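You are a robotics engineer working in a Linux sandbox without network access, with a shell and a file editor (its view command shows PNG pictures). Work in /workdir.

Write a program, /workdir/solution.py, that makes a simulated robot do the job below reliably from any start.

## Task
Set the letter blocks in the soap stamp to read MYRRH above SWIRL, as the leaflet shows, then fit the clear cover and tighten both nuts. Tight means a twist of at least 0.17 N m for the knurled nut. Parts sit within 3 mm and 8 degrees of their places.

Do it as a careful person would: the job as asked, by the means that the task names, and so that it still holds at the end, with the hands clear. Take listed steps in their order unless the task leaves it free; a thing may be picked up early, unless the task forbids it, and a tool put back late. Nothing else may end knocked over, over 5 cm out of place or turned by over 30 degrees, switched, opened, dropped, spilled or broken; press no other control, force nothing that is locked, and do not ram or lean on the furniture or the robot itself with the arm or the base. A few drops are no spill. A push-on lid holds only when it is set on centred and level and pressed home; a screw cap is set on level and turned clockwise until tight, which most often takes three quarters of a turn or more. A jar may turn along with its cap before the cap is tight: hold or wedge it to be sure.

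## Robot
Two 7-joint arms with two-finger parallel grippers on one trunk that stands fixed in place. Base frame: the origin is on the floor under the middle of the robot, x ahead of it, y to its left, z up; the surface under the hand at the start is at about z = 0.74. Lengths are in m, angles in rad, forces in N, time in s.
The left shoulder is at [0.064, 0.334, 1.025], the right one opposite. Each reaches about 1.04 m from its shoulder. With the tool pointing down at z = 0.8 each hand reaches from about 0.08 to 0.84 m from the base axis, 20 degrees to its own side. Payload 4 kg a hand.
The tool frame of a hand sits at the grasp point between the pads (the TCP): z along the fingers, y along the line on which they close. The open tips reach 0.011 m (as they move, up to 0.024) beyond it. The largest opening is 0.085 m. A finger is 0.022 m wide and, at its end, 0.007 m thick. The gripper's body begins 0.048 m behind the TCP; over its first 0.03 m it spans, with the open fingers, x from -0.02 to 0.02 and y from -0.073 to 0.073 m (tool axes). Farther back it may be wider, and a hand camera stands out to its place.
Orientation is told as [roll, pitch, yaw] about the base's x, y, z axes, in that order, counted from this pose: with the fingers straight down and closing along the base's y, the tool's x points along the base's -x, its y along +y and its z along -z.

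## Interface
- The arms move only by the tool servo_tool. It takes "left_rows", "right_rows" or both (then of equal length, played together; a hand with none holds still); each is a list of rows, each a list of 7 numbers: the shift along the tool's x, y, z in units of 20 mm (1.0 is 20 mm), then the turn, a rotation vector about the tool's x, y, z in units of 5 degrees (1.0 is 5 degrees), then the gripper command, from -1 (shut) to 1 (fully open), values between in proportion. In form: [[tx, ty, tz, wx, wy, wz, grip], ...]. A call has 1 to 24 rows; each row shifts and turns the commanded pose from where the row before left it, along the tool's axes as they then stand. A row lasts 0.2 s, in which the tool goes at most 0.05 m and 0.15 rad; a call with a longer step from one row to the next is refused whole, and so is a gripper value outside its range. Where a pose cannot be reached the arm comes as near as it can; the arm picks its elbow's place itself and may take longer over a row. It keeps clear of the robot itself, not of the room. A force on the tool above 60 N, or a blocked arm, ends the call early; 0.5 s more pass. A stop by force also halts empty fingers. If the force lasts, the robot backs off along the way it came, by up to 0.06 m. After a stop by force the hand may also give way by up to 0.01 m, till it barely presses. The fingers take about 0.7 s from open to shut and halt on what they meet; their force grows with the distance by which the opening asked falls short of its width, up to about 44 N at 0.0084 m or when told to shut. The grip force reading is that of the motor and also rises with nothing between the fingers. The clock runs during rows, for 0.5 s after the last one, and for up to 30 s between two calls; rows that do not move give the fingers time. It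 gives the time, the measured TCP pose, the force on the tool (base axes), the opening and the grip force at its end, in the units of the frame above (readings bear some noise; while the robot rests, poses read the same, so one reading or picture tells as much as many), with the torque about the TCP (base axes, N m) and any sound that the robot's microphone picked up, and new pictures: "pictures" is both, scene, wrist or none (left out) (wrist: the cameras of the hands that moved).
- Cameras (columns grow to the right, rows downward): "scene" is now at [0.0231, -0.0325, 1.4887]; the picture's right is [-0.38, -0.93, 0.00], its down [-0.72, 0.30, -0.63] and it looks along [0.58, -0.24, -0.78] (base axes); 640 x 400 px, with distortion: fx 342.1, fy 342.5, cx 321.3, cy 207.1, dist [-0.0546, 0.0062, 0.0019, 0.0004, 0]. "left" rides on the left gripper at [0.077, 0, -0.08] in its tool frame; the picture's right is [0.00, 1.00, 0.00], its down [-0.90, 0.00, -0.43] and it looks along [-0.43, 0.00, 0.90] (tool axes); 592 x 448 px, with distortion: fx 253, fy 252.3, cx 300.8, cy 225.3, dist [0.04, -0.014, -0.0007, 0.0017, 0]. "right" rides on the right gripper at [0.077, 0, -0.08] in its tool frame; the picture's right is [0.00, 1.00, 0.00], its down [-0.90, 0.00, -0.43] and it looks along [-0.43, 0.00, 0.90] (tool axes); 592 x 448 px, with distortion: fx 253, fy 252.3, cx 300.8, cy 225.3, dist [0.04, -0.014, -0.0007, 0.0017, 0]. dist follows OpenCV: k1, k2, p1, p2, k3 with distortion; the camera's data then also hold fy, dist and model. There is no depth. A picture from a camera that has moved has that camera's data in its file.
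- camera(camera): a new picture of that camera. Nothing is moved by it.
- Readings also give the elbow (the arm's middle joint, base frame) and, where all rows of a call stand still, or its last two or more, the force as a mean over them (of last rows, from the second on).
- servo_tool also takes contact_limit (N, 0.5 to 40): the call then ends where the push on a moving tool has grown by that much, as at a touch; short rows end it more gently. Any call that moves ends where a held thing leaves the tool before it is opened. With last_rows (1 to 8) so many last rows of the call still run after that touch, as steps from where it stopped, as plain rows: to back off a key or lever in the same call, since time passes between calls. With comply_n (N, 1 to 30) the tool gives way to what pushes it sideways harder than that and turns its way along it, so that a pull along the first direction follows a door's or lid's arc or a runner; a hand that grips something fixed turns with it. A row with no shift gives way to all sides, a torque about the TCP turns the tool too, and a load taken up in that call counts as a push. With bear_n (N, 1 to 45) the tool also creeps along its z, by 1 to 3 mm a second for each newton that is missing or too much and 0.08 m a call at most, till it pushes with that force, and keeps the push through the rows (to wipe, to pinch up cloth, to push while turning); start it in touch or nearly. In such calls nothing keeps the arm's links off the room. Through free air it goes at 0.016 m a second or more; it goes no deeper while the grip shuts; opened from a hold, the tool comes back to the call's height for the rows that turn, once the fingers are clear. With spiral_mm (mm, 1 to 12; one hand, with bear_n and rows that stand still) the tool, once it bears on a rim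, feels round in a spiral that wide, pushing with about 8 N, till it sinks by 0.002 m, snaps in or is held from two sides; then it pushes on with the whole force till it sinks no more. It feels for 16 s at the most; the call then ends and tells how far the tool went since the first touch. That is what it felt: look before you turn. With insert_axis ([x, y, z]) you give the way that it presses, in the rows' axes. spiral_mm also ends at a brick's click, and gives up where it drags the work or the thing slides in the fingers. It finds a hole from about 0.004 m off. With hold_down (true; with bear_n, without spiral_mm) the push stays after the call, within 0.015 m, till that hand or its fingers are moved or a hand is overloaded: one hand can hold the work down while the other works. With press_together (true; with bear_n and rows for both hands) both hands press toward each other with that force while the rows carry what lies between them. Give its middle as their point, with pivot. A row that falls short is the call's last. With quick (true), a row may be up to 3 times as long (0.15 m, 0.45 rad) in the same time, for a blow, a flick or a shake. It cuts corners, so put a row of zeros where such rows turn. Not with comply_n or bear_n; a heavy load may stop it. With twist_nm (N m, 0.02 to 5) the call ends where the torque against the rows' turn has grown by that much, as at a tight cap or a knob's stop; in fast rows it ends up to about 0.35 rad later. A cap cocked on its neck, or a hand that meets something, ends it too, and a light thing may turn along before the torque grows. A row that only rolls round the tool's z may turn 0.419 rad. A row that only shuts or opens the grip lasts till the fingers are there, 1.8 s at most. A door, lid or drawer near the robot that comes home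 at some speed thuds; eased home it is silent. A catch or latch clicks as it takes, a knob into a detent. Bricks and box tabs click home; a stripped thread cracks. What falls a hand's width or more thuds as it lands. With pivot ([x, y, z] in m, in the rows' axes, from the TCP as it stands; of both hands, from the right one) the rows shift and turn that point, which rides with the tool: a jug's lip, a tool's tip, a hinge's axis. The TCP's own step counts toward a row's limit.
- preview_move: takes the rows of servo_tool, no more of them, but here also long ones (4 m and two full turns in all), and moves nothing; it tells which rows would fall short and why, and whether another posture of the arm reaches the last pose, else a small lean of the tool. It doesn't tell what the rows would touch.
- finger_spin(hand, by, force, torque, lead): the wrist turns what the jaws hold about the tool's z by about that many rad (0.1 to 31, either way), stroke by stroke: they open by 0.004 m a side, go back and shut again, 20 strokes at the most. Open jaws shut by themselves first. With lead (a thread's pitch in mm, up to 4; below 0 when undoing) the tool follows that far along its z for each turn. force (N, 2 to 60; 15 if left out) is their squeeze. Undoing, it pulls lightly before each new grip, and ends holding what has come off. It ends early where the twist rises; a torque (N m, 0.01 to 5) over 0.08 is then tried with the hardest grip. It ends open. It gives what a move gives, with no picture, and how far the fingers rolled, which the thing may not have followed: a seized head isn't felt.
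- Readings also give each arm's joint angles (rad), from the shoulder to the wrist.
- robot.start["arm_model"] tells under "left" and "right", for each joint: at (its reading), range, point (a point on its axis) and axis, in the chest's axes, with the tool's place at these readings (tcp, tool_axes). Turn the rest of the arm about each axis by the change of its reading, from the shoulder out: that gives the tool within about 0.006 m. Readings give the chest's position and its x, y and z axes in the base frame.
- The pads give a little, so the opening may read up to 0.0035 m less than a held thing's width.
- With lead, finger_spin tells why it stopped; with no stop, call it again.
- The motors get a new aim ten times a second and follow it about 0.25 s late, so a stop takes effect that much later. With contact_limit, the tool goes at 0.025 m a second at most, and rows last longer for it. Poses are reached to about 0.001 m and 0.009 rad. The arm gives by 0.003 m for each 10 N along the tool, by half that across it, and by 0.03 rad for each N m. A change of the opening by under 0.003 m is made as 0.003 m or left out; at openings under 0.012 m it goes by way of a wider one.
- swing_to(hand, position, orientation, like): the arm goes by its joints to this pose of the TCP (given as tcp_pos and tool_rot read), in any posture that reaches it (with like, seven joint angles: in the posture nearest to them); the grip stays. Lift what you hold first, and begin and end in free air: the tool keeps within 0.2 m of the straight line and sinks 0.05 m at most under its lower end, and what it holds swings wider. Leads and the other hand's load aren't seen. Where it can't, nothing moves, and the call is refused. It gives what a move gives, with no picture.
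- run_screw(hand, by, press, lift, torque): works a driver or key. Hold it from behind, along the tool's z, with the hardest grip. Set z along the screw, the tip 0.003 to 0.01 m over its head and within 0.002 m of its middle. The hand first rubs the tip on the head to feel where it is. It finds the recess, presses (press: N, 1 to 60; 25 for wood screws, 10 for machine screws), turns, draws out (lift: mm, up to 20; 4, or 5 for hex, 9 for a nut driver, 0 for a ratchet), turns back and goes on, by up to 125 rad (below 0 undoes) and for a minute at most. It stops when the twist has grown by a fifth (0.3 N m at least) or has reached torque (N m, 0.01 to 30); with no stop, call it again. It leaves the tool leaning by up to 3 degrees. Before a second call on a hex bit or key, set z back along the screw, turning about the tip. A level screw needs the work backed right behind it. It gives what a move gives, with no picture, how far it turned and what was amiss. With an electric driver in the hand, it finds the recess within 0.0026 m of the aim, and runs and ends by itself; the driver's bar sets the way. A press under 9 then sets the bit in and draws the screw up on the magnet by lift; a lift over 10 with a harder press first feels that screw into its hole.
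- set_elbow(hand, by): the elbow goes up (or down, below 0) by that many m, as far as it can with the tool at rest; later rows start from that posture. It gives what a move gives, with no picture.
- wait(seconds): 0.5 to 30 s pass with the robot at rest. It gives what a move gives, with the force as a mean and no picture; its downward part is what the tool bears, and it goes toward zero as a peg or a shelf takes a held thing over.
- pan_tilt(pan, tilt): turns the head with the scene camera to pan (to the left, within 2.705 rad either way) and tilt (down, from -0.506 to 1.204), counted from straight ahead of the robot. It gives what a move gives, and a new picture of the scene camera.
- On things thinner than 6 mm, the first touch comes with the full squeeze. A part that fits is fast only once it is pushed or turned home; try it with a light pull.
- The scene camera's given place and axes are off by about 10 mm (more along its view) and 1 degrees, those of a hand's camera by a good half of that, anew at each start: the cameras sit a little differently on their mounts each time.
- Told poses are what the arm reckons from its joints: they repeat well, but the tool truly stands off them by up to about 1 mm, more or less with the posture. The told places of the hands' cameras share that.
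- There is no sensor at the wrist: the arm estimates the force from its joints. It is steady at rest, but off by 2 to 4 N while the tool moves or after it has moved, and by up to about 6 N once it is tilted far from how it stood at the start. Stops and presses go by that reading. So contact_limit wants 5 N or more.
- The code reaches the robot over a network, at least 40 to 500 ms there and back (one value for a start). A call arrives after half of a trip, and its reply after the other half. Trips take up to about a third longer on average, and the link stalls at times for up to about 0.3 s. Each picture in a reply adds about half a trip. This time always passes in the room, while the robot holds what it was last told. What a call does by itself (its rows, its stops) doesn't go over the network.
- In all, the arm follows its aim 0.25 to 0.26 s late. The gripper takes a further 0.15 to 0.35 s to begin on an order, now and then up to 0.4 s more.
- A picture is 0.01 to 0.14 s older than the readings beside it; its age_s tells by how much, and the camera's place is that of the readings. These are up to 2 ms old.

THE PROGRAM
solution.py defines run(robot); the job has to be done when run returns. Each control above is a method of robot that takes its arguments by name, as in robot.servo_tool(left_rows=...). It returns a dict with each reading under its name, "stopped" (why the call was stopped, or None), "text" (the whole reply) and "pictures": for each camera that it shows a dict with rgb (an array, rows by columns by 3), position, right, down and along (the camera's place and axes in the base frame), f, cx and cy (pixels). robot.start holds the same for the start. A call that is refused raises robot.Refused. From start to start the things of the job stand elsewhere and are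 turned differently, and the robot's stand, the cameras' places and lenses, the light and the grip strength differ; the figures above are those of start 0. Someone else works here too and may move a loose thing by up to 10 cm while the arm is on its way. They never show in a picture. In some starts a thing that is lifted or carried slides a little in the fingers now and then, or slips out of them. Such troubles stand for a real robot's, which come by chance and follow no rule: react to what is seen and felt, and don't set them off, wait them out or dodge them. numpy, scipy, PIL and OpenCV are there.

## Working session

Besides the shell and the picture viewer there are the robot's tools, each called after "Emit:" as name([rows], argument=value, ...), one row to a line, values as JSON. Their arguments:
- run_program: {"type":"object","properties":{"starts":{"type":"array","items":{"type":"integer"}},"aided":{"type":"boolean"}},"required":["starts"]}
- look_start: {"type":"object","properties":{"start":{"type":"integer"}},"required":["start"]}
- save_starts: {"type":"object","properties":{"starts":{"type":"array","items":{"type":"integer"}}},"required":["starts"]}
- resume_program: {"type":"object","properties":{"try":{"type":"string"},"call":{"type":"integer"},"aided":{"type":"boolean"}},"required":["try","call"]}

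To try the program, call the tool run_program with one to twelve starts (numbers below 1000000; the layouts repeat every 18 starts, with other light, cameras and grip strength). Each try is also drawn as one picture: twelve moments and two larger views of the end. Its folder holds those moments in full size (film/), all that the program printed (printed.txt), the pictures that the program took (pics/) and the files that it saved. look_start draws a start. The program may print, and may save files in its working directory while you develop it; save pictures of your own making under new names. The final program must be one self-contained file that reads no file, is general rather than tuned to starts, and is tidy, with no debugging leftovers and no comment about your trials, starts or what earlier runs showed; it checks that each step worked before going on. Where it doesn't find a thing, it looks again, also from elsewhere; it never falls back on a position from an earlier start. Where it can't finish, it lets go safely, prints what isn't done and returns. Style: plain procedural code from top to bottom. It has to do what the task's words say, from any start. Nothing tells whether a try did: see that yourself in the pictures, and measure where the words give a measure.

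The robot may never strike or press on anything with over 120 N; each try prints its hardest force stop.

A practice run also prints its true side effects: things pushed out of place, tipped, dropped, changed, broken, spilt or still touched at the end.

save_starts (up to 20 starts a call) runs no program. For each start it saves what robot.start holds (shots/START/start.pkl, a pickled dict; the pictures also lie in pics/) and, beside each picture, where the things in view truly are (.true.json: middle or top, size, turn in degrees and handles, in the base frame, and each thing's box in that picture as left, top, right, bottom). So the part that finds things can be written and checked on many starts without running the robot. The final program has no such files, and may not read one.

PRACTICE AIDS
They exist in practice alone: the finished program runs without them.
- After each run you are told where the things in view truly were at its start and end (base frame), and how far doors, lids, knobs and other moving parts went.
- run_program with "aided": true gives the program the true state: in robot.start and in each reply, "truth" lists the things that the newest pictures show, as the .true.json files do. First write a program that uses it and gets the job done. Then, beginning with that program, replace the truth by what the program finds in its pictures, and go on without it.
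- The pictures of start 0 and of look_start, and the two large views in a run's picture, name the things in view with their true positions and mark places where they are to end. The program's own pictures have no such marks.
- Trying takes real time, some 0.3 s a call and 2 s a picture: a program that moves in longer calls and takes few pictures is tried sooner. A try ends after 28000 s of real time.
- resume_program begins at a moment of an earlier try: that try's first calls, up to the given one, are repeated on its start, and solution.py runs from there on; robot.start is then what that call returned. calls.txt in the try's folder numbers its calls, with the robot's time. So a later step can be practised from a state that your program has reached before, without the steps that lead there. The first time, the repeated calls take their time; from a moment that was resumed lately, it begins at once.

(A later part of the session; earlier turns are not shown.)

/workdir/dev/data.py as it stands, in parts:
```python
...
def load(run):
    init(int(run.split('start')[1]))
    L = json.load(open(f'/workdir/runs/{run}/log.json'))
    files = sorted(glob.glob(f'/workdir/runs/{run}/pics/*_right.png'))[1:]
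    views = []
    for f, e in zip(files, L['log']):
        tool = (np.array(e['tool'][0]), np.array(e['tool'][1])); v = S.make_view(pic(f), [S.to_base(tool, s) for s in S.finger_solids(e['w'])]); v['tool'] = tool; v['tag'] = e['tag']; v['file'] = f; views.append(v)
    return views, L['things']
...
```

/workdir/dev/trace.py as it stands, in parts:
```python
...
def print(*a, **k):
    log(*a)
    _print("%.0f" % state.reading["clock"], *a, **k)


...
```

Emit:
run_program(starts=[336,337,338,339,340,341,342,343,344,345,346,347], aided=false)

```text
start 336: the program ran to its end; ended at 1026 s after 298 calls; force stops 0; side effects: none; picture: runs/074_start336/film.png
truly, at the start (base frame, m): stamp body middle [0.437, -0.246, 0.768], turned 141.0 degrees; letter m block middle [0.46, -0.078, 0.754], turned 164.0 degrees; letter y block middle [0.591, -0.595, 0.754], turned 87.0 degrees; letter r block middle [0.609, -0.167, 0.754], turned 164.0 degrees; letter r block middle [0.571, -0.637, 0.754], turned -77.0 degrees; letter h block middle [0.521, 0.076, 0.754], turned -120.0 degrees; letter s block middle [0.464, -0.543, 0.754], turned 67.0 degrees; letter w block middle [0.488, -0.348, 0.754], turned -166.0 degrees; letter i block middle [0.682, -0.173, 0.754], turned 156.0 degrees; letter r block middle [0.666, -0.463, 0.754], turned 66.0 degrees; letter l block middle [0.513, -0.093, 0.754], turned 15.0 degrees; stamp cover middle [0.64, -0.26, 0.755], turned 18.0 degrees; knurled nut middle [0.691, -0.116, 0.748], turned 64.0 degrees; knurled nut middle [0.713, -0.447, 0.748], turned -63.0 degrees; letter u block middle [0.56, -0.432, 0.759], turned -90.0 degrees; letter holder middle [0.588, -0.455, 0.748], turned -90.0 degrees
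truly, at the end (base frame, m): stamp body middle [0.384, -0.219, 0.768], turned -91.0 degrees; letter m block middle [0.402, -0.187, 0.76], turned -91.0 degrees; letter y block middle [0.402, -0.203, 0.76], turned -91.0 degrees; letter r block middle [0.402, -0.22, 0.76], turned -91.0 degrees; letter r block middle [0.366, -0.236, 0.76], turned -91.0 degrees; letter h block middle [0.401, -0.252, 0.76], turned -91.0 degrees; letter s block middle [0.366, -0.186, 0.76], turned -91.0 degrees; letter w block middle [0.366, -0.203, 0.76], turned -91.0 degrees; letter i block middle [0.366, -0.219, 0.76], turned -91.0 degrees; letter r block middle [0.401, -0.236, 0.76], turned -91.0 degrees; letter l block middle [0.365, -0.252, 0.76], turned -91.0 degrees; stamp cover middle [0.384, -0.219, 0.79], turned 89.0 degrees; knurled nut middle [0.384, -0.161, 0.791], turned 76.0 degrees; knurled nut middle [0.383, -0.277, 0.791], turned 111.0 degrees; spacer ring middle [0.496, 0.22, 0.745], turned -90.0 degrees; letter u block middle [0.56, -0.432, 0.759], turned -90.0 degrees
Done: the stamp reads MYRRH above SWIRL, the cover is on and both nuts are tight.

start 337: the program ran to its end; ended at 1087 s after 334 calls; force stops 0; side effects: none; picture: runs/074_start337/film.png
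truly, at the start (base frame, m): stamp body middle [0.435, -0.223, 0.768], turned -132.0 degrees; letter m block middle [0.747, -0.009, 0.754], turned -26.0 degrees; letter y block middle [0.461, -0.469, 0.754], turned 32.0 degrees; letter r block middle [0.494, -0.345, 0.754], turned 176.0 degrees; letter r block middle [0.721, -0.457, 0.754], turned -68.0 degrees; letter h block middle [0.791, -0.002, 0.754], turned -150.0 degrees; letter s block middle [0.635, -0.587, 0.754], turned -60.0 degrees; letter w block middle [0.494, -0.533, 0.754], turned -146.0 degrees; letter i block middle [0.537, -0.287, 0.754], turned 15.0 degrees; letter r block middle [0.496, -0.062, 0.754], turned -61.0 degrees; letter l block middle [0.708, -0.033, 0.754], turned -131.0 degrees; stamp cover middle [0.637, -0.244, 0.755], turned 47.0 degrees; knurled nut middle [0.421, -0.059, 0.748], turned 130.0 degrees; knurled nut middle [0.692, -0.37, 0.748], turned 115.0 degrees; letter n block middle [0.56, -0.068, 0.759], turned -90.0 degrees; letter o block middle [0.56, -0.114, 0.759], turned -90.0 degrees
truly, at the end (base frame, m): stamp body middle [0.385, -0.221, 0.768], turned -90.0 degrees; letter m block middle [0.403, -0.188, 0.76], turned -90.0 degrees; letter y block middle [0.403, -0.204, 0.76], turned -90.0 degrees; letter r block middle [0.403, -0.221, 0.76], turned -90.0 degrees; letter r block middle [0.367, -0.237, 0.76], turned -90.0 degrees; letter h block middle [0.403, -0.254, 0.76], turned -91.0 degrees; letter s block middle [0.367, -0.188, 0.76], turned -90.0 degrees; letter w block middle [0.367, -0.204, 0.76], turned -90.0 degrees; letter i block middle [0.367, -0.22, 0.76], turned -90.0 degrees; letter r block middle [0.403, -0.237, 0.76], turned -91.0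 degrees; letter l block middle [0.367, -0.253, 0.76], turned -90.0 degrees; stamp cover middle [0.385, -0.221, 0.79], turned 90.0 degrees; knurled nut middle [0.385, -0.163, 0.791], turned 129.0 degrees; knurled nut middle [0.385, -0.279, 0.791], turned -70.0 degrees; spacer ring middle [0.496, 0.22, 0.745], turned -90.0 degrees; letter u block middle [0.56, -0.432, 0.759], turned -90.0 degrees
Trying again to set Y in socket 2: the fingers did not close on the part as they should.
Done: the stamp reads MYRRH above SWIRL, the cover is on and both nuts are tight.

start 338: the program ran to its end; ended at 1054 s after 334 calls; force stops 0; side effects: none; picture: runs/074_start338/film.png
truly, at the start (base frame, m): stamp body middle [0.486, -0.232, 0.768], turned 51.0 degrees; letter m block middle [0.511, -0.337, 0.754], turned -25.0 degrees; letter y block middle [0.548, -0.359, 0.754], turned -12.0 degrees; letter r block middle [0.535, -0.455, 0.754], turned 54.0 degrees; letter r block middle [0.788, -0.598, 0.754], turned 171.0 degrees; letter h block middle [0.72, -0.244, 0.754], turned -160.0 degrees; letter s block middle [0.521, -0.616, 0.754], turned 53.0 degrees; letter w block middle [0.739, -0.674, 0.754], turned 23.0 degrees; letter i block middle [0.674, -0.009, 0.754], turned -65.0 degrees; letter r block middle [0.508, -0.671, 0.754], turned -128.0 degrees; letter l block middle [0.719, -0.07, 0.754], turned 8.0 degrees; stamp cover middle [0.669, -0.353, 0.755], turned 144.0 degrees; knurled nut middle [0.784, -0.382, 0.748], turned 73.0 degrees; knurled nut middle [0.729, -0.542, 0.748], turned -152.0 degrees; letter u block middle [0.61, -0.532, 0.759], turned -90.0 degrees; letter t block middle [0.61, -0.486, 0.759], turned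 -90.0 degrees
truly, at the end (base frame, m): stamp body middle [0.385, -0.22, 0.768], turned 90.0 degrees; letter m block middle [0.403, -0.187, 0.76], turned -90.0 degrees; letter y block middle [0.403, -0.203, 0.76], turned -90.0 degrees; letter r block middle [0.403, -0.22, 0.76], turned -90.0 degrees; letter r block middle [0.367, -0.236, 0.76], turned -90.0 degrees; letter h block middle [0.403, -0.253, 0.76], turned -90.0 degrees; letter s block middle [0.367, -0.187, 0.76], turned -89.0 degrees; letter w block middle [0.367, -0.203, 0.76], turned -90.0 degrees; letter i block middle [0.367, -0.22, 0.76], turned -90.0 degrees; letter r block middle [0.403, -0.236, 0.76], turned -90.0 degrees; letter l block middle [0.367, -0.253, 0.76], turned -90.0 degrees; stamp cover middle [0.385, -0.22, 0.79], turned -90.0 degrees; knurled nut middle [0.385, -0.162, 0.791], turned 97.0 degrees; knurled nut middle [0.385, -0.278, 0.791], turned 15.0 degrees; letter t block middle [0.61, -0.486, 0.759], turned -90.0 degrees; dowelled rail middle [0.628, 0.27, 0.799], turned -90.0 degrees
Done: the stamp reads MYRRH above SWIRL, the cover is on and both nuts are tight.

start 339: the program ran to its end; ended at 1045 s after 304 calls; force stops 0; side effects: none; picture: runs/074_start339/film.png
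truly, at the start (base frame, m): stamp body middle [0.542, -0.356, 0.768], turned -90.0 degrees; letter m block middle [0.669, -0.123, 0.754], turned 48.0 degrees; letter y block middle [0.712, -0.476, 0.754], turned 41.0 degrees; letter r block middle [0.68, -0.523, 0.754], turned 160.0 degrees; letter r block middle [0.387, -0.523, 0.754], turned 113.0 degrees; letter h block middle [0.724, -0.257, 0.754], turned -167.0 degrees; letter s block middle [0.592, -0.716, 0.754], turned 133.0 degrees; letter w block middle [0.447, -0.271, 0.754], turned -153.0 degrees; letter i block middle [0.406, -0.252, 0.754], turned -141.0 degrees; letter r block middle [0.409, -0.307, 0.754], turned -176.0 degrees; letter l block middle [0.505, -0.204, 0.754], turned -22.0 degrees; stamp cover middle [0.65, -0.325, 0.755], turned -85.0 degrees; knurled nut middle [0.432, -0.177, 0.748], turned 157.0 degrees; knurled nut middle [0.432, -0.541, 0.748], turned -165.0 degrees; letter u block middle [0.56, -0.532, 0.759], turned -90.0 degrees; letter t block middle [0.56, -0.486, 0.759], turned -90.0 degrees
truly, at the end (base frame, m): stamp body middle [0.385, -0.221, 0.768], turned -89.0 degrees; letter m block middle [0.403, -0.188, 0.76], turned -89.0 degrees; letter y block middle [0.403, -0.204, 0.76], turned -89.0 degrees; letter r block middle [0.403, -0.237, 0.76], turned -89.0 degrees; letter r block middle [0.367, -0.238, 0.76], turned -90.0 degrees; letter h block middle [0.403, -0.254, 0.76], turned -89.0 degrees; letter s block middle [0.367, -0.188, 0.76], turned -89.0 degrees; letter w block middle [0.367, -0.205, 0.76], turned -89.0 degrees; letter i block middle [0.367, -0.221, 0.76], turned -89.0 degrees; letter r block middle [0.403, -0.221, 0.76], turned -89.0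 degrees; letter l block middle [0.367, -0.254, 0.76], turned -90.0 degrees; stamp cover middle [0.385, -0.221, 0.79], turned -89.0 degrees; knurled nut middle [0.384, -0.163, 0.791], turned 125.0 degrees; knurled nut middle [0.386, -0.279, 0.791], turned 6.0 degrees; letter t block middle [0.56, -0.486, 0.759], turned -90.0 degrees; dowelled rail middle [0.578, 0.27, 0.799], turned -90.0 degrees
Trying again to tighten nut 2: the fingers did not close on the part as they should.
Done: the stamp reads MYRRH above SWIRL, the cover is on and both nuts are tight.

start 340: the program ran to its end; ended at 1158 s after 320 calls; force stops 0; side effects: none; picture: runs/074_start340/film.png
truly, at the start (base frame, m): stamp body middle [0.579, -0.259, 0.768], turned -97.0 degrees; letter m block middle [0.551, -0.098, 0.754], turned 48.0 degrees; letter y block middle [0.558, -0.477, 0.754], turned 76.0 degrees; letter r block middle [0.635, -0.613, 0.754], turned 110.0 degrees; letter r block middle [0.477, -0.304, 0.754], turned -29.0 degrees; letter h block middle [0.721, -0.014, 0.754], turned 82.0 degrees; letter s block middle [0.487, -0.486, 0.754], turned 84.0 degrees; letter w block middle [0.425, -0.351, 0.754], turned -106.0 degrees; letter i block middle [0.751, -0.457, 0.754], turned 85.0 degrees; letter r block middle [0.497, -0.233, 0.754], turned 162.0 degrees; letter l block middle [0.738, -0.053, 0.754], turned -167.0 degrees; stamp cover middle [0.714, -0.26, 0.755], turned -94.0 degrees; knurled nut middle [0.739, -0.121, 0.748], turned -96.0 degrees; knurled nut middle [0.685, -0.606, 0.748], turned -66.0 degrees; letter o block middle [0.61, -0.114, 0.759], turned -90.0 degrees; letter n block middle [0.61, -0.068, 0.759], turned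 -90.0 degrees
truly, at the end (base frame, m): stamp body middle [0.385, -0.221, 0.768], turned -90.0 degrees; letter m block middle [0.402, -0.189, 0.76], turned -90.0 degrees; letter y block middle [0.402, -0.205, 0.76], turned -90.0 degrees; letter r block middle [0.367, -0.238, 0.76], turned -90.0 degrees; letter r block middle [0.402, -0.237, 0.76], turned -90.0 degrees; letter h block middle [0.403, -0.254, 0.76], turned -90.0 degrees; letter s block middle [0.366, -0.189, 0.76], turned -90.0 degrees; letter w block middle [0.366, -0.205, 0.76], turned -90.0 degrees; letter i block middle [0.367, -0.221, 0.76], turned -90.0 degrees; letter r block middle [0.402, -0.221, 0.76], turned -90.0 degrees; letter l block middle [0.367, -0.255, 0.76], turned -90.0 degrees; stamp cover middle [0.385, -0.221, 0.79], turned -90.0 degrees; knurled nut middle [0.384, -0.163, 0.791], turned -102.0 degrees; knurled nut middle [0.385, -0.279, 0.791], turned 110.0 degrees; spacer ring middle [0.546, 0.22, 0.745], turned -90.0 degrees; spacer ring middle [0.541, 0.163, 0.745], turned -90.0 degrees
Done: the stamp reads MYRRH above SWIRL, the cover is on and both nuts are tight.

start 341: the program ran to its end; ended at 1052 s after 305 calls; force stops 0; side effects: none; picture: runs/074_start341/film.png
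truly, at the start (base frame, m): stamp body middle [0.549, -0.294, 0.768], turned -99.0 degrees; letter m block middle [0.474, -0.075, 0.754], turned -93.0 degrees; letter y block middle [0.728, -0.659, 0.754], turned -99.0 degrees; letter r block middle [0.423, -0.316, 0.754], turned 114.0 degrees; letter r block middle [0.461, -0.641, 0.754], turned 8.0 degrees; letter h block middle [0.448, -0.235, 0.754], turned 157.0 degrees; letter s block middle [0.368, -0.459, 0.754], turned 6.0 degrees; letter w block middle [0.471, -0.346, 0.754], turned -80.0 degrees; letter i block middle [0.727, -0.418, 0.754], turned -175.0 degrees; letter r block middle [0.414, -0.176, 0.754], turned 22.0 degrees; letter l block middle [0.436, 0.023, 0.754], turned 92.0 degrees; stamp cover middle [0.69, -0.3, 0.755], turned -112.0 degrees; knurled nut middle [0.357, -0.139, 0.748], turned 80.0 degrees; knurled nut middle [0.466, -0.439, 0.748], turned -171.0 degrees; letter n block middle [0.56, -0.118, 0.759], turned -90.0 degrees; letter o block middle [0.56, -0.164, 0.759], turned -90.0 degrees
truly, at the end (base frame, m): stamp body middle [0.385, -0.219, 0.768], turned -90.0 degrees; letter m block middle [0.403, -0.186, 0.76], turned -90.0 degrees; letter y block middle [0.403, -0.202, 0.76], turned -90.0 degrees; letter r block middle [0.403, -0.219, 0.76], turned -90.0 degrees; letter r block middle [0.368, -0.236, 0.76], turned -90.0 degrees; letter h block middle [0.404, -0.252, 0.76], turned -90.0 degrees; letter s block middle [0.367, -0.186, 0.76], turned -90.0 degrees; letter w block middle [0.367, -0.202, 0.76], turned -90.0 degrees; letter i block middle [0.367, -0.219, 0.76], turned -90.0 degrees; letter r block middle [0.403, -0.235, 0.76], turned -90.0 degrees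; letter l block middle [0.368, -0.252, 0.76], turned -90.0 degrees; stamp cover middle [0.385, -0.218, 0.79], turned -90.0 degrees; knurled nut middle [0.385, -0.161, 0.791], turned 18.0 degrees; knurled nut middle [0.386, -0.277, 0.791], turned 10.0 degrees; letter t block middle [0.56, -0.436, 0.759], turned -90.0 degrees; letter u block middle [0.56, -0.482, 0.759], turned -90.0 degrees
Done: the stamp reads MYRRH above SWIRL, the cover is on and both nuts are tight.

start 342: the program ran to its end; ended at 1124 s after 329 calls; force stops 0; side effects: none; picture: runs/074_start342/film.png
truly, at the start (base frame, m): stamp body middle [0.488, -0.262, 0.768], turned -21.0 degrees; letter m block middle [0.68, -0.195, 0.754], turned 168.0 degrees; letter y block middle [0.734, -0.374, 0.754], turned 18.0 degrees; letter r block middle [0.744, -0.456, 0.754], turned 25.0 degrees; letter r block middle [0.701, -0.648, 0.754], turned 122.0 degrees; letter h block middle [0.417, -0.171, 0.754], turned -96.0 degrees; letter s block middle [0.355, -0.43, 0.754], turned -54.0 degrees; letter w block middle [0.708, -0.564, 0.754], turned 44.0 degrees; letter i block middle [0.688, -0.151, 0.754], turned -100.0 degrees; letter r block middle [0.485, -0.545, 0.754], turned -85.0 degrees; letter l block middle [0.722, -0.199, 0.754], turned -143.0 degrees; stamp cover middle [0.618, -0.302, 0.755], turned -91.0 degrees; knurled nut middle [0.737, -0.125, 0.748], turned 18.0 degrees; knurled nut middle [0.476, -0.355, 0.748], turned -34.0 degrees; letter n block middle [0.56, -0.118, 0.759], turned -90.0 degrees; letter e block middle [0.616, -0.072, 0.759], turned -90.0 degrees
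truly, at the end (base frame, m): stamp body middle [0.387, -0.219, 0.768], turned 90.0 degrees; letter m block middle [0.404, -0.187, 0.76], turned -90.0 degrees; letter y block middle [0.404, -0.203, 0.76], turned -90.0 degrees; letter r block middle [0.404, -0.236, 0.76], turned -90.0 degrees; letter r block middle [0.368, -0.236, 0.76], turned -90.0 degrees; letter h block middle [0.404, -0.252, 0.76], turned -90.0 degrees; letter s block middle [0.368, -0.187, 0.76], turned -90.0 degrees; letter w block middle [0.369, -0.203, 0.76], turned -90.0 degrees; letter i block middle [0.369, -0.22, 0.76], turned -90.0 degrees; letter r block middle [0.404, -0.219, 0.76], turned -90.0 degrees; letter l block middle [0.368, -0.252, 0.76], turned -90.0 degrees; stamp cover middle [0.386, -0.219, 0.79], turned 90.0 degrees; knurled nut middle [0.386, -0.277, 0.791], turned 74.0 degrees; knurled nut middle [0.387, -0.161, 0.791], turned -38.0 degrees; letter t block middle [0.56, -0.436, 0.759], turned -90.0 degrees; letter u block middle [0.56, -0.482, 0.759], turned -90.0 degrees
Done: the stamp reads MYRRH above SWIRL, the cover is on and both nuts are tight.

start 343: the program ran to its end; ended at 1227 s after 367 calls; force stops 0; side effects: none; picture: runs/074_start343/film.png
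truly, at the start (base frame, m): stamp body middle [0.468, -0.24, 0.768], turned 95.0 degrees; letter m block middle [0.56, -0.121, 0.754], turned 136.0 degrees; letter y block middle [0.685, -0.684, 0.754], turned 77.0 degrees; letter r block middle [0.719, -0.559, 0.754], turned -5.0 degrees; letter r block middle [0.601, -0.336, 0.754], turned -168.0 degrees; letter h block middle [0.73, -0.046, 0.754], turned 128.0 degrees; letter s block middle [0.822, -0.54, 0.754], turned 93.0 degrees; letter w block middle [0.532, -0.379, 0.754], turned 51.0 degrees; letter i block middle [0.759, -0.182, 0.754], turned -97.0 degrees; letter r block middle [0.534, -0.561, 0.754], turned -149.0 degrees; letter l block middle [0.758, -0.117, 0.754], turned 105.0 degrees; stamp cover middle [0.705, -0.277, 0.755], turned -1.0 degrees; knurled nut middle [0.731, -0.402, 0.748], turned -133.0 degrees; knurled nut middle [0.513, -0.61, 0.748], turned -62.0 degrees; spacer ring middle [0.541, 0.113, 0.745], turned -90.0 degrees; letter n block middle [0.61, -0.118, 0.759], turned -90.0 degrees
truly, at the end (base frame, m): stamp body middle [0.386, -0.22, 0.768], turned 90.0 degrees; letter m block middle [0.404, -0.187, 0.76], turned -90.0 degrees; letter y block middle [0.404, -0.204, 0.76], turned -90.0 degrees; letter r block middle [0.368, -0.236, 0.76], turned -90.0 degrees; letter r block middle [0.404, -0.22, 0.76], turned -90.0 degrees; letter h block middle [0.404, -0.253, 0.76], turned -90.0 degrees; letter s block middle [0.368, -0.187, 0.76], turned -90.0 degrees; letter w block middle [0.368, -0.203, 0.76], turned -90.0 degrees; letter i block middle [0.368, -0.22, 0.76], turned -90.0 degrees; letter r block middle [0.404, -0.237, 0.76], turned -90.0 degrees; letter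 l block middle [0.368, -0.253, 0.76], turned -90.0 degrees; stamp cover middle [0.386, -0.22, 0.79], turned -90.0 degrees; knurled nut middle [0.386, -0.162, 0.791], turned -133.0 degrees; knurled nut middle [0.386, -0.278, 0.791], turned 90.0 degrees; spacer ring middle [0.546, 0.17, 0.745], turned -90.0 degrees; letter t block middle [0.61, -0.436, 0.759], turned -90.0 degrees
Done: the stamp reads MYRRH above SWIRL, the cover is on and both nuts are tight.

start 344: the program ran to its end; ended at 1110 s after 332 calls; force stops 0; side effects: none; picture: runs/074_start344/film.png
truly, at the start (base frame, m): stamp body middle [0.408, -0.416, 0.768], turned 101.0 degrees; letter m block middle [0.507, -0.272, 0.754], turned 74.0 degrees; letter y block middle [0.54, -0.456, 0.754], turned 168.0 degrees; letter r block middle [0.717, -0.46, 0.754], turned -17.0 degrees; letter r block middle [0.512, -0.593, 0.754], turned 25.0 degrees; letter h block middle [0.708, -0.172, 0.754], turned -88.0 degrees; letter s block middle [0.5, -0.461, 0.754], turned 107.0 degrees; letter w block middle [0.776, -0.658, 0.754], turned 142.0 degrees; letter i block middle [0.718, -0.416, 0.754], turned -19.0 degrees; letter r block middle [0.438, -0.255, 0.754], turned 39.0 degrees; letter l block middle [0.541, -0.374, 0.754], turned -9.0 degrees; stamp cover middle [0.633, -0.381, 0.755], turned 91.0 degrees; knurled nut middle [0.492, -0.333, 0.748], turned 4.0 degrees; knurled nut middle [0.407, -0.65, 0.748], turned -88.0 degrees; letter u block middle [0.56, -0.582, 0.759], turned -90.0 degrees; letter t block middle [0.56, -0.536, 0.759], turned -90.0 degrees
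truly, at the end (base frame, m): stamp body middle [0.386, -0.219, 0.768], turned 90.0 degrees; letter m block middle [0.405, -0.186, 0.76], turned -90.0 degrees; letter y block middle [0.405, -0.203, 0.76], turned -90.0 degrees; letter r block middle [0.369, -0.236, 0.76], turned -90.0 degrees; letter r block middle [0.404, -0.236, 0.76], turned -90.0 degrees; letter h block middle [0.404, -0.252, 0.76], turned -90.0 degrees; letter s block middle [0.369, -0.186, 0.76], turned -90.0 degrees; letter w block middle [0.368, -0.202, 0.76], turned -90.0 degrees; letter i block middle [0.368, -0.219, 0.76], turned -90.0 degrees; letter r block middle [0.404, -0.219, 0.76], turned -90.0 degrees; letter l block middle [0.368, -0.252, 0.76], turned -90.0 degrees; stamp cover middle [0.387, -0.219, 0.79], turned 90.0 degrees; knurled nut middle [0.386, -0.161, 0.791], turned 1.0 degrees; knurled nut middle [0.386, -0.277, 0.791], turned 88.0 degrees; dish slat middle [0.508, 0.42, 0.744], turned -88.0 degrees; dowelled rail middle [0.578, 0.22, 0.799], turned -90.0 degrees
Done: the stamp reads MYRRH above SWIRL, the cover is on and both nuts are tight.

start 345: the program ran to its end; ended at 1071 s after 327 calls; force stops 0; side effects: none; picture: runs/074_start345/film.png
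truly, at the start (base frame, m): stamp body middle [0.478, -0.341, 0.768], turned 89.0 degrees; letter m block middle [0.711, -0.241, 0.754], turned 90.0 degrees; letter y block middle [0.677, -0.639, 0.754], turned 177.0 degrees; letter r block middle [0.45, -0.615, 0.754], turned 135.0 degrees; letter r block middle [0.711, -0.487, 0.754], turned 169.0 degrees; letter h block middle [0.467, -0.233, 0.754], turned 122.0 degrees; letter s block middle [0.736, -0.632, 0.754], turned 83.0 degrees; letter w block middle [0.427, -0.449, 0.754], turned 57.0 degrees; letter i block middle [0.698, -0.087, 0.754], turned 127.0 degrees; letter r block middle [0.386, -0.454, 0.754], turned -163.0 degrees; letter l block middle [0.372, -0.146, 0.754], turned 140.0 degrees; stamp cover middle [0.646, -0.36, 0.755], turned -88.0 degrees; knurled nut middle [0.408, -0.091, 0.748], turned 178.0 degrees; knurled nut middle [0.796, -0.586, 0.748], turned -83.0 degrees; letter t block middle [0.56, -0.486, 0.759], turned -90.0 degrees; letter u block middle [0.56, -0.532, 0.759], turned -90.0 degrees
truly, at the end (base frame, m): stamp body middle [0.386, -0.219, 0.768], turned 90.0 degrees; letter m block middle [0.404, -0.187, 0.76], turned -90.0 degrees; letter y block middle [0.404, -0.203, 0.76], turned -90.0 degrees; letter r block middle [0.368, -0.236, 0.76], turned -90.0 degrees; letter r block middle [0.404, -0.236, 0.76], turned -90.0 degrees; letter h block middle [0.404, -0.253, 0.76], turned -90.0 degrees; letter s block middle [0.368, -0.187, 0.76], turned -90.0 degrees; letter w block middle [0.368, -0.203, 0.76], turned -90.0 degrees; letter i block middle [0.368, -0.22, 0.76], turned -90.0 degrees; letter r block middle [0.404, -0.22, 0.76], turned -90.0 degrees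; letter l block middle [0.368, -0.252, 0.76], turned -90.0 degrees; stamp cover middle [0.386, -0.219, 0.79], turned -90.0 degrees; knurled nut middle [0.386, -0.161, 0.791], turned -156.0 degrees; knurled nut middle [0.386, -0.277, 0.791], turned 126.0 degrees; letter t block middle [0.56, -0.486, 0.759], turned -90.0 degrees; dowelled rail middle [0.578, 0.27, 0.799], turned -90.0 degrees
Done: the stamp reads MYRRH above SWIRL, the cover is on and both nuts are tight.

start 346: the program ran to its end; ended at 1124 s after 359 calls; force stops 0; side effects: none; picture: runs/074_start346/film.png
truly, at the start (base frame, m): stamp body middle [0.538, -0.408, 0.768], turned -90.0 degrees; letter m block middle [0.421, -0.211, 0.754], turned -12.0 degrees; letter y block middle [0.456, -0.539, 0.754], turned -124.0 degrees; letter r block middle [0.405, -0.727, 0.754], turned -15.0 degrees; letter r block middle [0.454, -0.432, 0.754], turned -84.0 degrees; letter h block middle [0.697, -0.243, 0.754], turned -39.0 degrees; letter s block middle [0.532, -0.719, 0.749], turned -57.0 degrees; letter w block middle [0.672, -0.638, 0.754], turned -43.0 degrees; letter i block middle [0.471, -0.111, 0.754], turned -46.0 degrees; letter r block middle [0.724, -0.668, 0.754], turned -72.0 degrees; letter l block middle [0.431, -0.322, 0.754], turned -95.0 degrees; stamp cover middle [0.646, -0.403, 0.755], turned -92.0 degrees; knurled nut middle [0.634, -0.054, 0.748], turned -70.0 degrees; knurled nut middle [0.689, -0.709, 0.748], turned -101.0 degrees; spacer ring middle [0.491, 0.013, 0.745], turned -90.0 degrees; spacer ring middle [0.496, 0.07, 0.745], turned -90.0 degrees
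truly, at the end (base frame, m): stamp body middle [0.386, -0.219, 0.768], turned -91.0 degrees; letter m block middle [0.404, -0.187, 0.76], turned -90.0 degrees; letter y block middle [0.404, -0.203, 0.76], turned -91.0 degrees; letter r block middle [0.368, -0.236, 0.76], turned -90.0 degrees; letter r block middle [0.404, -0.219, 0.76], turned -91.0 degrees; letter h block middle [0.403, -0.252, 0.76], turned -91.0 degrees; letter s block middle [0.368, -0.186, 0.76], turned -91.0 degrees; letter w block middle [0.368, -0.203, 0.76], turned -90.0 degrees; letter i block middle [0.368, -0.219, 0.76], turned -90.0 degrees; letter r block middle [0.404, -0.236, 0.76], turned -91.0 degrees; letter l block middle [0.367, -0.252, 0.76], turned -90.0 degrees; stamp cover middle [0.386, -0.22, 0.79], turned -91.0 degrees; knurled nut middle [0.386, -0.161, 0.791], turned -74.0 degrees; knurled nut middle [0.385, -0.277, 0.791], turned 163.0 degrees; dish slat middle [0.508, 0.42, 0.744], turned -88.0 degrees; letter t block middle [0.551, -0.532, 0.759], turned -93.0 degrees
Done: the stamp reads MYRRH above SWIRL, the cover is on and both nuts are tight.

start 347: the program ran to its end; ended at 1091 s after 341 calls; force stops 0; side effects: none; picture: runs/074_start347/film.png
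truly, at the start (base frame, m): stamp body middle [0.617, -0.432, 0.768], turned -21.0 degrees; letter m block middle [0.5, -0.124, 0.754], turned 118.0 degrees; letter y block middle [0.478, -0.671, 0.754], turned 57.0 degrees; letter r block middle [0.782, -0.546, 0.754], turned -7.0 degrees; letter r block middle [0.751, -0.375, 0.754], turned -14.0 degrees; letter h block middle [0.726, -0.268, 0.754], turned -163.0 degrees; letter s block middle [0.565, -0.749, 0.754], turned 135.0 degrees; letter w block middle [0.703, -0.755, 0.754], turned 6.0 degrees; letter i block middle [0.768, -0.284, 0.754], turned 131.0 degrees; letter r block middle [0.445, -0.362, 0.754], turned -34.0 degrees; letter l block middle [0.609, -0.041, 0.754], turned 79.0 degrees; stamp cover middle [0.426, -0.221, 0.755], turned -25.0 degrees; knurled nut middle [0.555, -0.035, 0.748], turned -35.0 degrees; knurled nut middle [0.451, -0.552, 0.748], turned -102.0 degrees; spacer ring middle [0.541, 0.013, 0.745], turned -90.0 degrees; letter u block middle [0.61, -0.582, 0.759], turned -90.0 degrees
truly, at the end (base frame, m): stamp body middle [0.385, -0.22, 0.768], turned 90.0 degrees; letter m block middle [0.403, -0.187, 0.76], turned -90.0 degrees; letter y block middle [0.403, -0.203, 0.76], turned -90.0 degrees; letter r block middle [0.368, -0.236, 0.76], turned -90.0 degrees; letter r block middle [0.404, -0.22, 0.76], turned -90.0 degrees; letter h block middle [0.404, -0.253, 0.76], turned -90.0 degrees; letter s block middle [0.367, -0.187, 0.76], turned -90.0 degrees; letter w block middle [0.367, -0.204, 0.76], turned -90.0 degrees; letter i block middle [0.368, -0.22, 0.76], turned -90.0 degrees; letter r block middle [0.404, -0.236, 0.76], turned -90.0 degrees; letter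 l block middle [0.367, -0.253, 0.76], turned -90.0 degrees; stamp cover middle [0.385, -0.219, 0.79], turned 90.0 degrees; knurled nut middle [0.385, -0.162, 0.791], turned -38.0 degrees; knurled nut middle [0.386, -0.278, 0.791], turned 74.0 degrees; dish slat middle [0.558, 0.42, 0.744], turned -88.0 degrees; letter t block middle [0.61, -0.536, 0.759], turned -90.0 degrees
Done: the stamp reads MYRRH above SWIRL, the cover is on and both nuts are tight.
```

View /workdir/runs/074_start347/film.png

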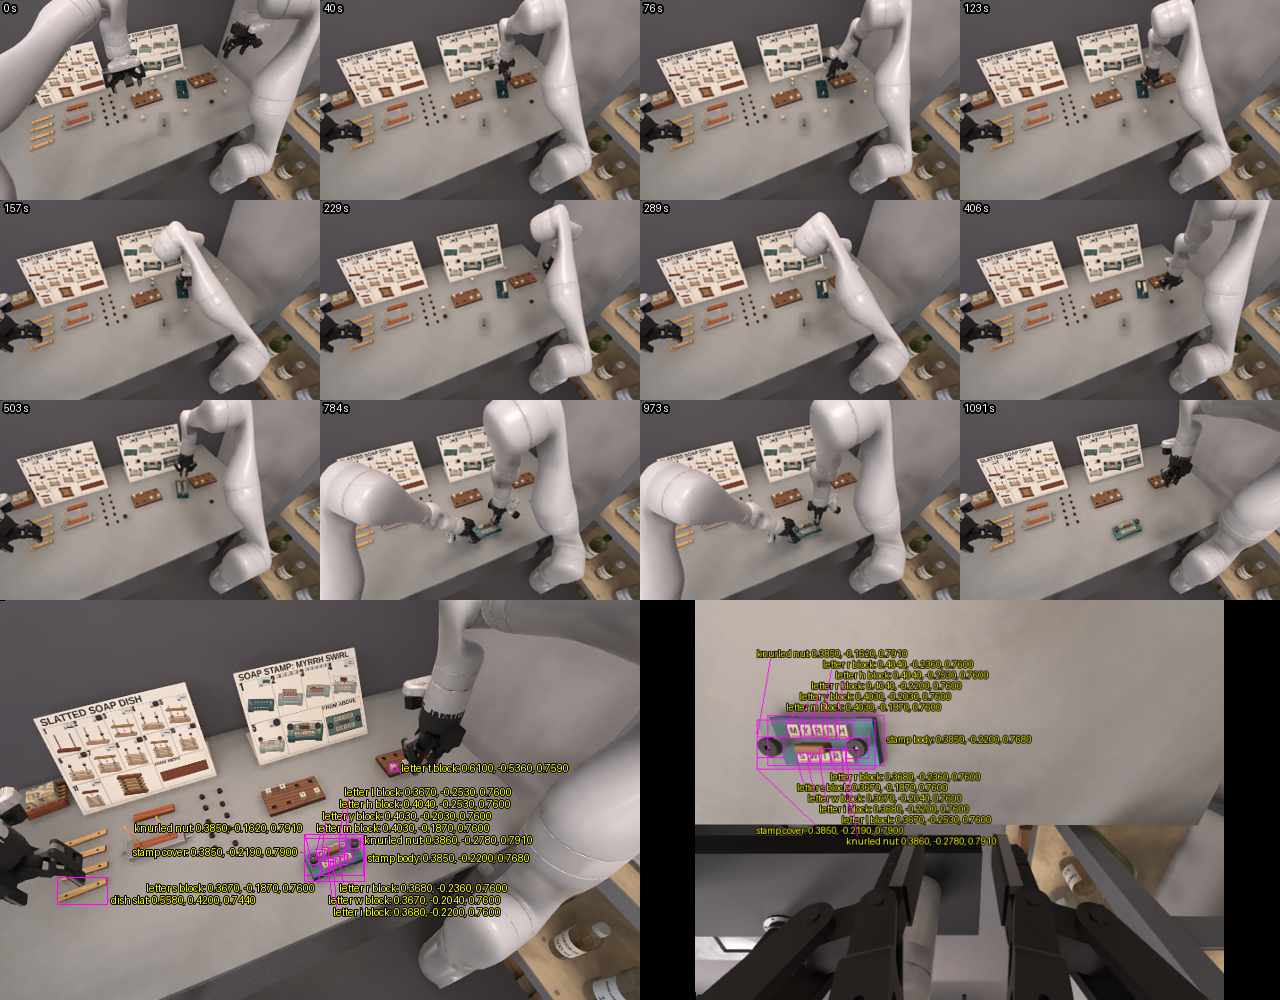

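View /workdir/runs/074_start339/film.png

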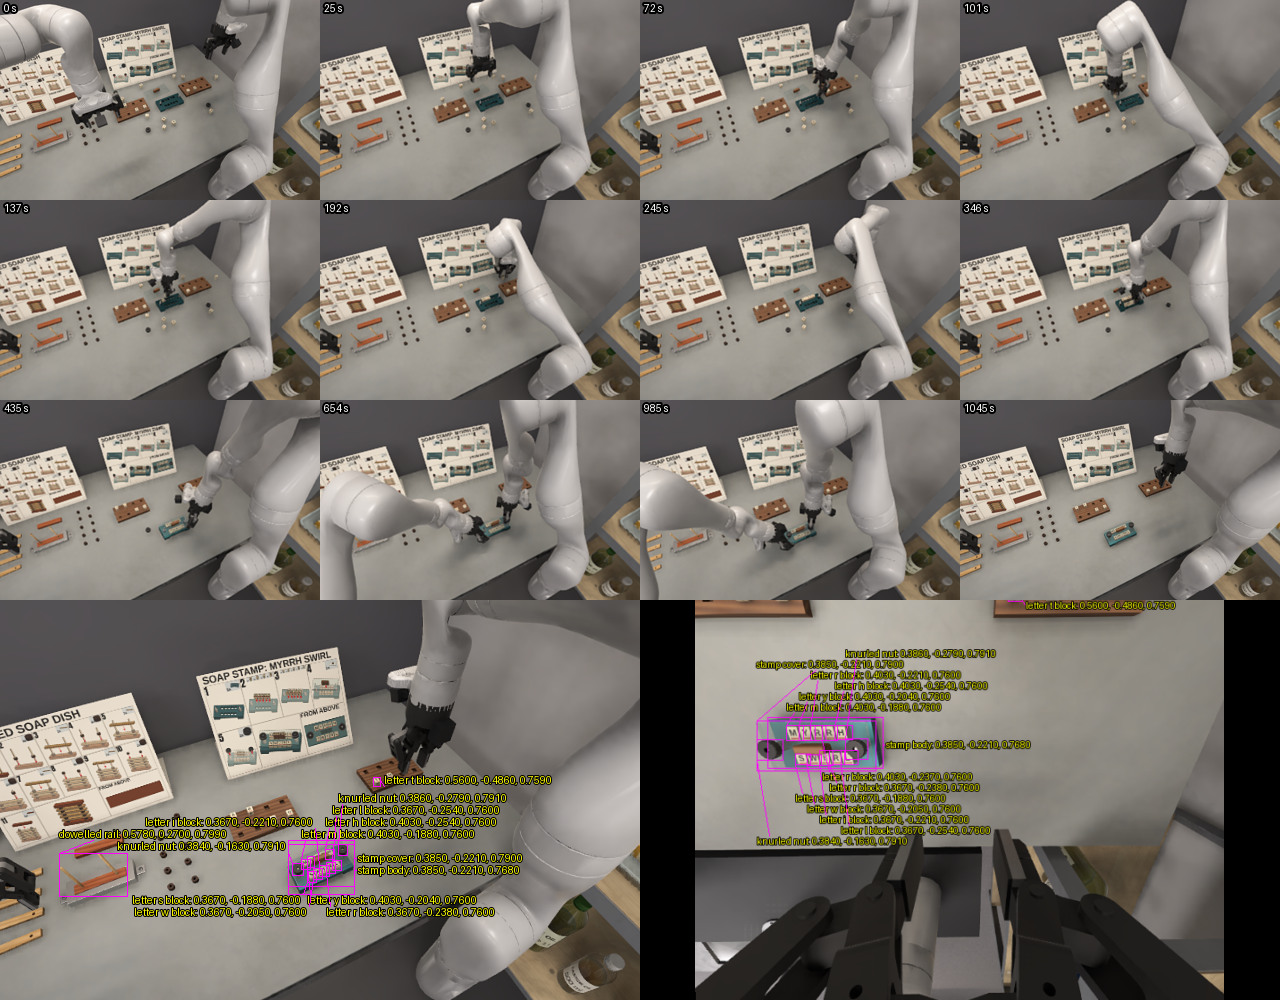

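```bash
cd /workdir && ls runs/074_start339 runs/074_start339/film && grep -n "finger_spin" runs/074_start347/calls.txt | cut -c1-400 | tail -12; grep -n "open(\|imwrite\|\.save(\|truth\|trace" solution.py | head
```

```text
runs/074_start339:
calls.txt
film
film.png
pics
printed.txt
solution.py

runs/074_start339/film:
00_0s.png
01_25s.png
02_72s.png
03_101s.png
04_137s.png
05_192s.png
06_245s.png
07_346s.png
08_435s.png
09_654s.png
10_985s.png
11_1045s.png
274:274 621.5 s finger_spin
277:277 683.8 s finger_spin
280:280 744.4 s finger_spin
283:283 758.7 s finger_spin
285:285 771.5 s finger_spin
287:287 783.9 s finger_spin
323:323 911.0 s finger_spin
326:326 972.6 s finger_spin
329:329 1033.6 s finger_spin
332:332 1047.7 s finger_spin
334:334 1061.4 s finger_spin
336:336 1074.5 s finger_spin
```

```bash
cd /workdir && for s in 337 339; do echo == $s; cat runs/074_start$s/printed.txt; ls runs/074_start$s/pics | wc -l; done; sed -n 20,80p runs/074_start337/calls.txt | tr '\n' ';' | cut -c1-2500; echo; ls runs/074_start337/pics | grep png | head -50 | tr '\n' ' '; echo; sed -n 245,304p runs/074_start339/calls.txt | tr '\n' ';'; echo; ls runs/074_start339/pics | grep png | tail -30 | tr '\n' ' '
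```

```text
== 337
Trying again to set Y in socket 2: the fingers did not close on the part as they should.
Done: the stamp reads MYRRH above SWIRL, the cover is on and both nuts are tight.
138
== 339
Trying again to tighten nut 2: the fingers did not close on the part as they should.
Done: the stamp reads MYRRH above SWIRL, the cover is on and both nuts are tight.
128
20 40.1 s swing_to;21 40.2 s camera;22 45.7 s swing_to;23 45.9 s camera;24 51.3 s swing_to;25 51.4 s camera;26 62.7 s swing_to;27 62.8 s camera;28 75.6 s swing_to;29 75.7 s camera;30 85.7 s servo_tool;31 94.3 s swing_to;32 94.5 s camera;33 96.4 s servo_tool;34 98.3 s servo_tool;35 99.5 s servo_tool;36 104.4 s servo_tool;37 107.8 s servo_tool;38 109.0 s servo_tool;39 110.5 s servo_tool;40 114.0 s swing_to;41 114.1 s camera;42 116.7 s servo_tool;43 120.1 s swing_to;44 120.2 s camera;45 122.2 s servo_tool;46 124.0 s servo_tool;47 125.4 s servo_tool;48 130.5 s servo_tool;49 130.6 s camera;50 131.6 s servo_tool;51 134.7 s servo_tool;52 136.0 s servo_tool;53 137.4 s servo_tool;54 138.5 s servo_tool;55 138.6 s camera;56 140.2 s servo_tool;57 143.4 s swing_to;58 143.5 s camera;59 145.1 s servo_tool;60 146.9 s servo_tool;61 148.3 s servo_tool;62 149.6 s servo_tool;63 151.0 s servo_tool;64 158.5 s swing_to;65 158.6 s camera;66 162.0 s swing_to;67 162.2 s camera;68 164.2 s swing_to;69 164.4 s camera;70 165.4 s servo_tool;71 168.7 s swing_to;72 168.9 s camera;73 171.1 s servo_tool;74 172.9 s servo_tool;75 174.4 s servo_tool;76 179.9 s servo_tool;77 183.3 s servo_tool;78 183.4 s camera;79 185.0 s servo_tool;80 188.2 s servo_tool;

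000_left.png 000_right.png 000_scene.png 005_right.png 007_right.png 010_right.png 012_right.png 014_right.png 017_right.png 019_right.png 021_right.png 024_right.png 027_right.png 030_right.png 033_right.png 036_right.png 039_right.png 044_right.png 056_right.png 060_right.png 066_right.png 073_right.png 076_right.png 085_right.png 087_right.png 089_right.png 093_right.png 100_right.png 107_right.png 110_right.png 116_right.png 123_right.png 126_right.png 133_right.png 140_right.png 145_right.png 158_right.png 162_right.png 167_right.png 174_right.png 177_right.png 186_right.png 192_right.png 195_right.png 202_right.png 209_right.png 212_right.png 218_right.png 225_right.png 228_right.png 
245 708.8 s camera;246 710.3 s servo_tool;247 712.1 s servo_tool;248 713.9 s servo_tool;249 719.5 s servo_tool;250 721.6 s servo_tool;251 724.6 s servo_tool;252 725.9 s servo_tool;253 727.3 s servo_tool;254 730.6 s swing_to;255 730.8 s camera;256 733.7 s servo_tool;257 739.4 s swing_to;258 739.6 s camera;259 741.4 s servo_tool;260 743.2 s servo_tool;261 744.7 s servo_tool;262 746.0 s servo_tool;263 747.7 s servo_tool;264 756.0 s swing_to;265 756.1 s camera;266 760.2 s swing_to;267 760.4 s camera;268 762.4 s servo_tool;269 766.3 s swing_to;270 770.0 s swing_to;271 770.2 s camera;272 771.9 s servo_tool;273 773.8 s servo_tool;274 775.1 s servo_tool;275 780.6 s servo_tool;276 784.1 s servo_tool;277 784.3 s camera;278 789.3 s swing_to;279 791.0 s servo_tool;280 793.0 s servo_tool;281 795.0 s servo_tool;282 795.2 s camera;283 796.3 s servo_tool;284 799.0 s servo_tool;285 800.2 s wait;286 861.4 s finger_spin;287 862.7 s servo_tool;288 863.8 s wait;289 923.6 s finger_spin;290 924.5 s servo_tool;291 925.6 s wait;292 985.4 s finger_spin;293 986.3 s servo_tool;294 987.5 s wait;295 1001.9 s finger_spin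;296 1003.0 s wait;297 1015.3 s finger_spin;298 1016.4 s wait;299 1028.6 s finger_spin;300 1029.7 s servo_tool;301 1031.0 s servo_tool;302 1033.1 s servo_tool;303 1037.8 s swing_to;304 1044.8 s swing_to;
150_right.png 154_right.png 159_right.png 166_right.png 169_right.png 175_right.png 181_right.png 185_right.png 191_right.png 198_right.png 201_right.png 207_right.png 213_right.png 215_right.png 219_right.png 224_right.png 230_right.png 234_right.png 245_right.png 248_right.png 254_right.png 260_right.png 288_right.png 298_right.png 302_right.png 309_right.png 311_right.png 315_right.png 322_right.png 327_right.png 
```

```bash
cd /workdir && python3 - <<'E'
from PIL import Image, ImageDraw
import json
items=[('337',n) for n in ('076','085','089','093')]+[('339',n) for n in ('302','309','311','315')]
W,H=444,336
im=Image.new('RGB',(W*4,H*2))
for i,(s,n) in enumerate(items):
    p=f'runs/074_start{s}/pics/{n}_right.png'
    a=Image.open(p).convert('RGB').resize((W,H))
    j=json.load(open(p.replace('.png','.json')))
    ImageDraw.Draw(a).text((4,4),f"{s} {n} {[round(x,3) for x in j['position']]}",fill=(255,255,0))
    im.paste(a,((i%4)*W,(i//4)*H))
im.save('/tmp/v.png')
E
```

```text
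(no output)
```

View /tmp/v.png

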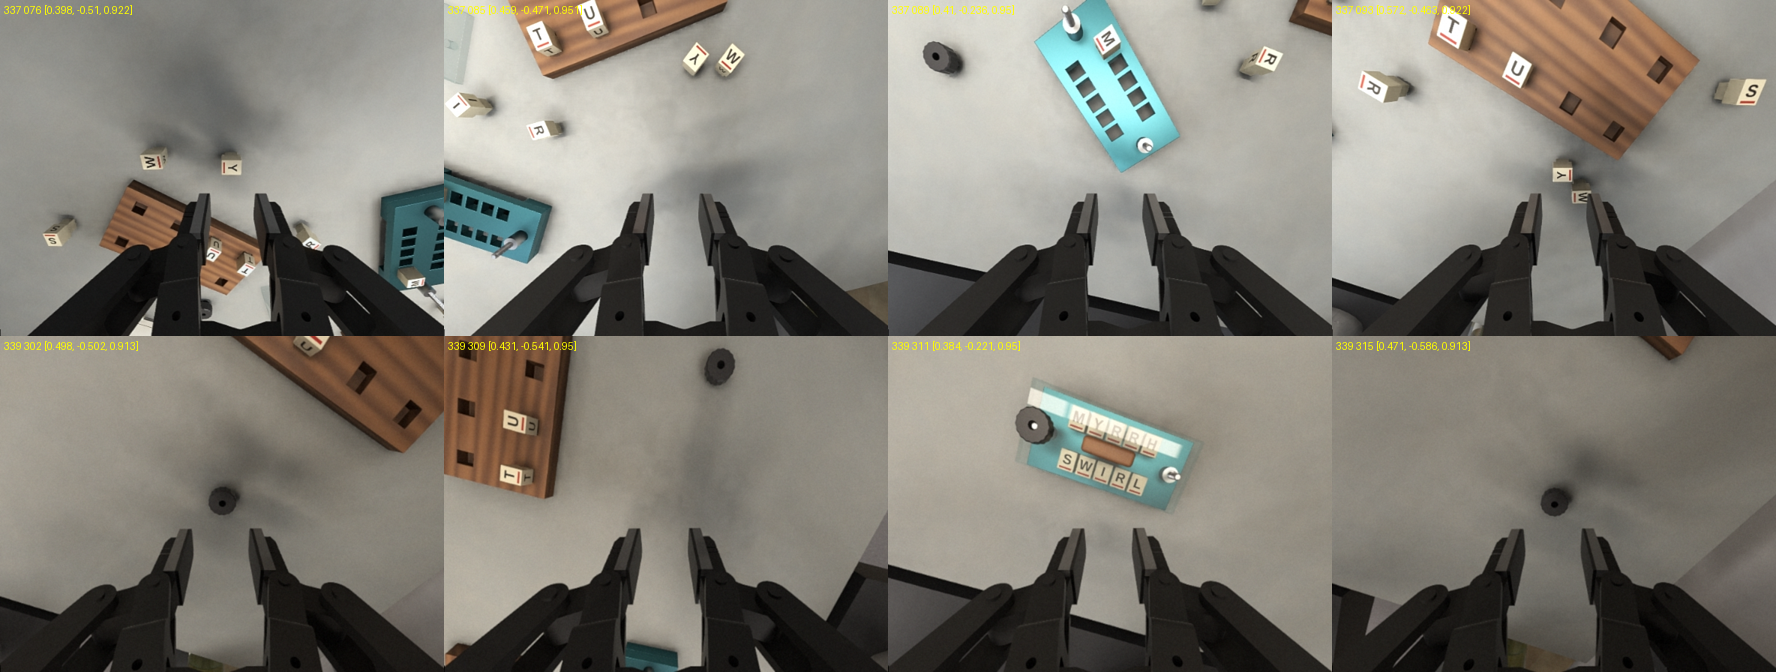

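```bash
cd /workdir && cmp solution.py runs/074_start347/solution.py && echo "same file as the one tried" && python3 -m py_compile solution.py && grep -n "^import\|^from" solution.py && grep -c "print(" solution.py
```

```text
same file as the one tried
7:import functools
8:import itertools
9:import math
10:from collections import Counter
11:from types import SimpleNamespace
13:import cv2
14:import numpy as np
15:from scipy.ndimage import gaussian_filter1d, grey_erosion, map_coordinates
16:from scipy.optimize import least_squares
17:from scipy.spatial.transform import Rotation
4
```

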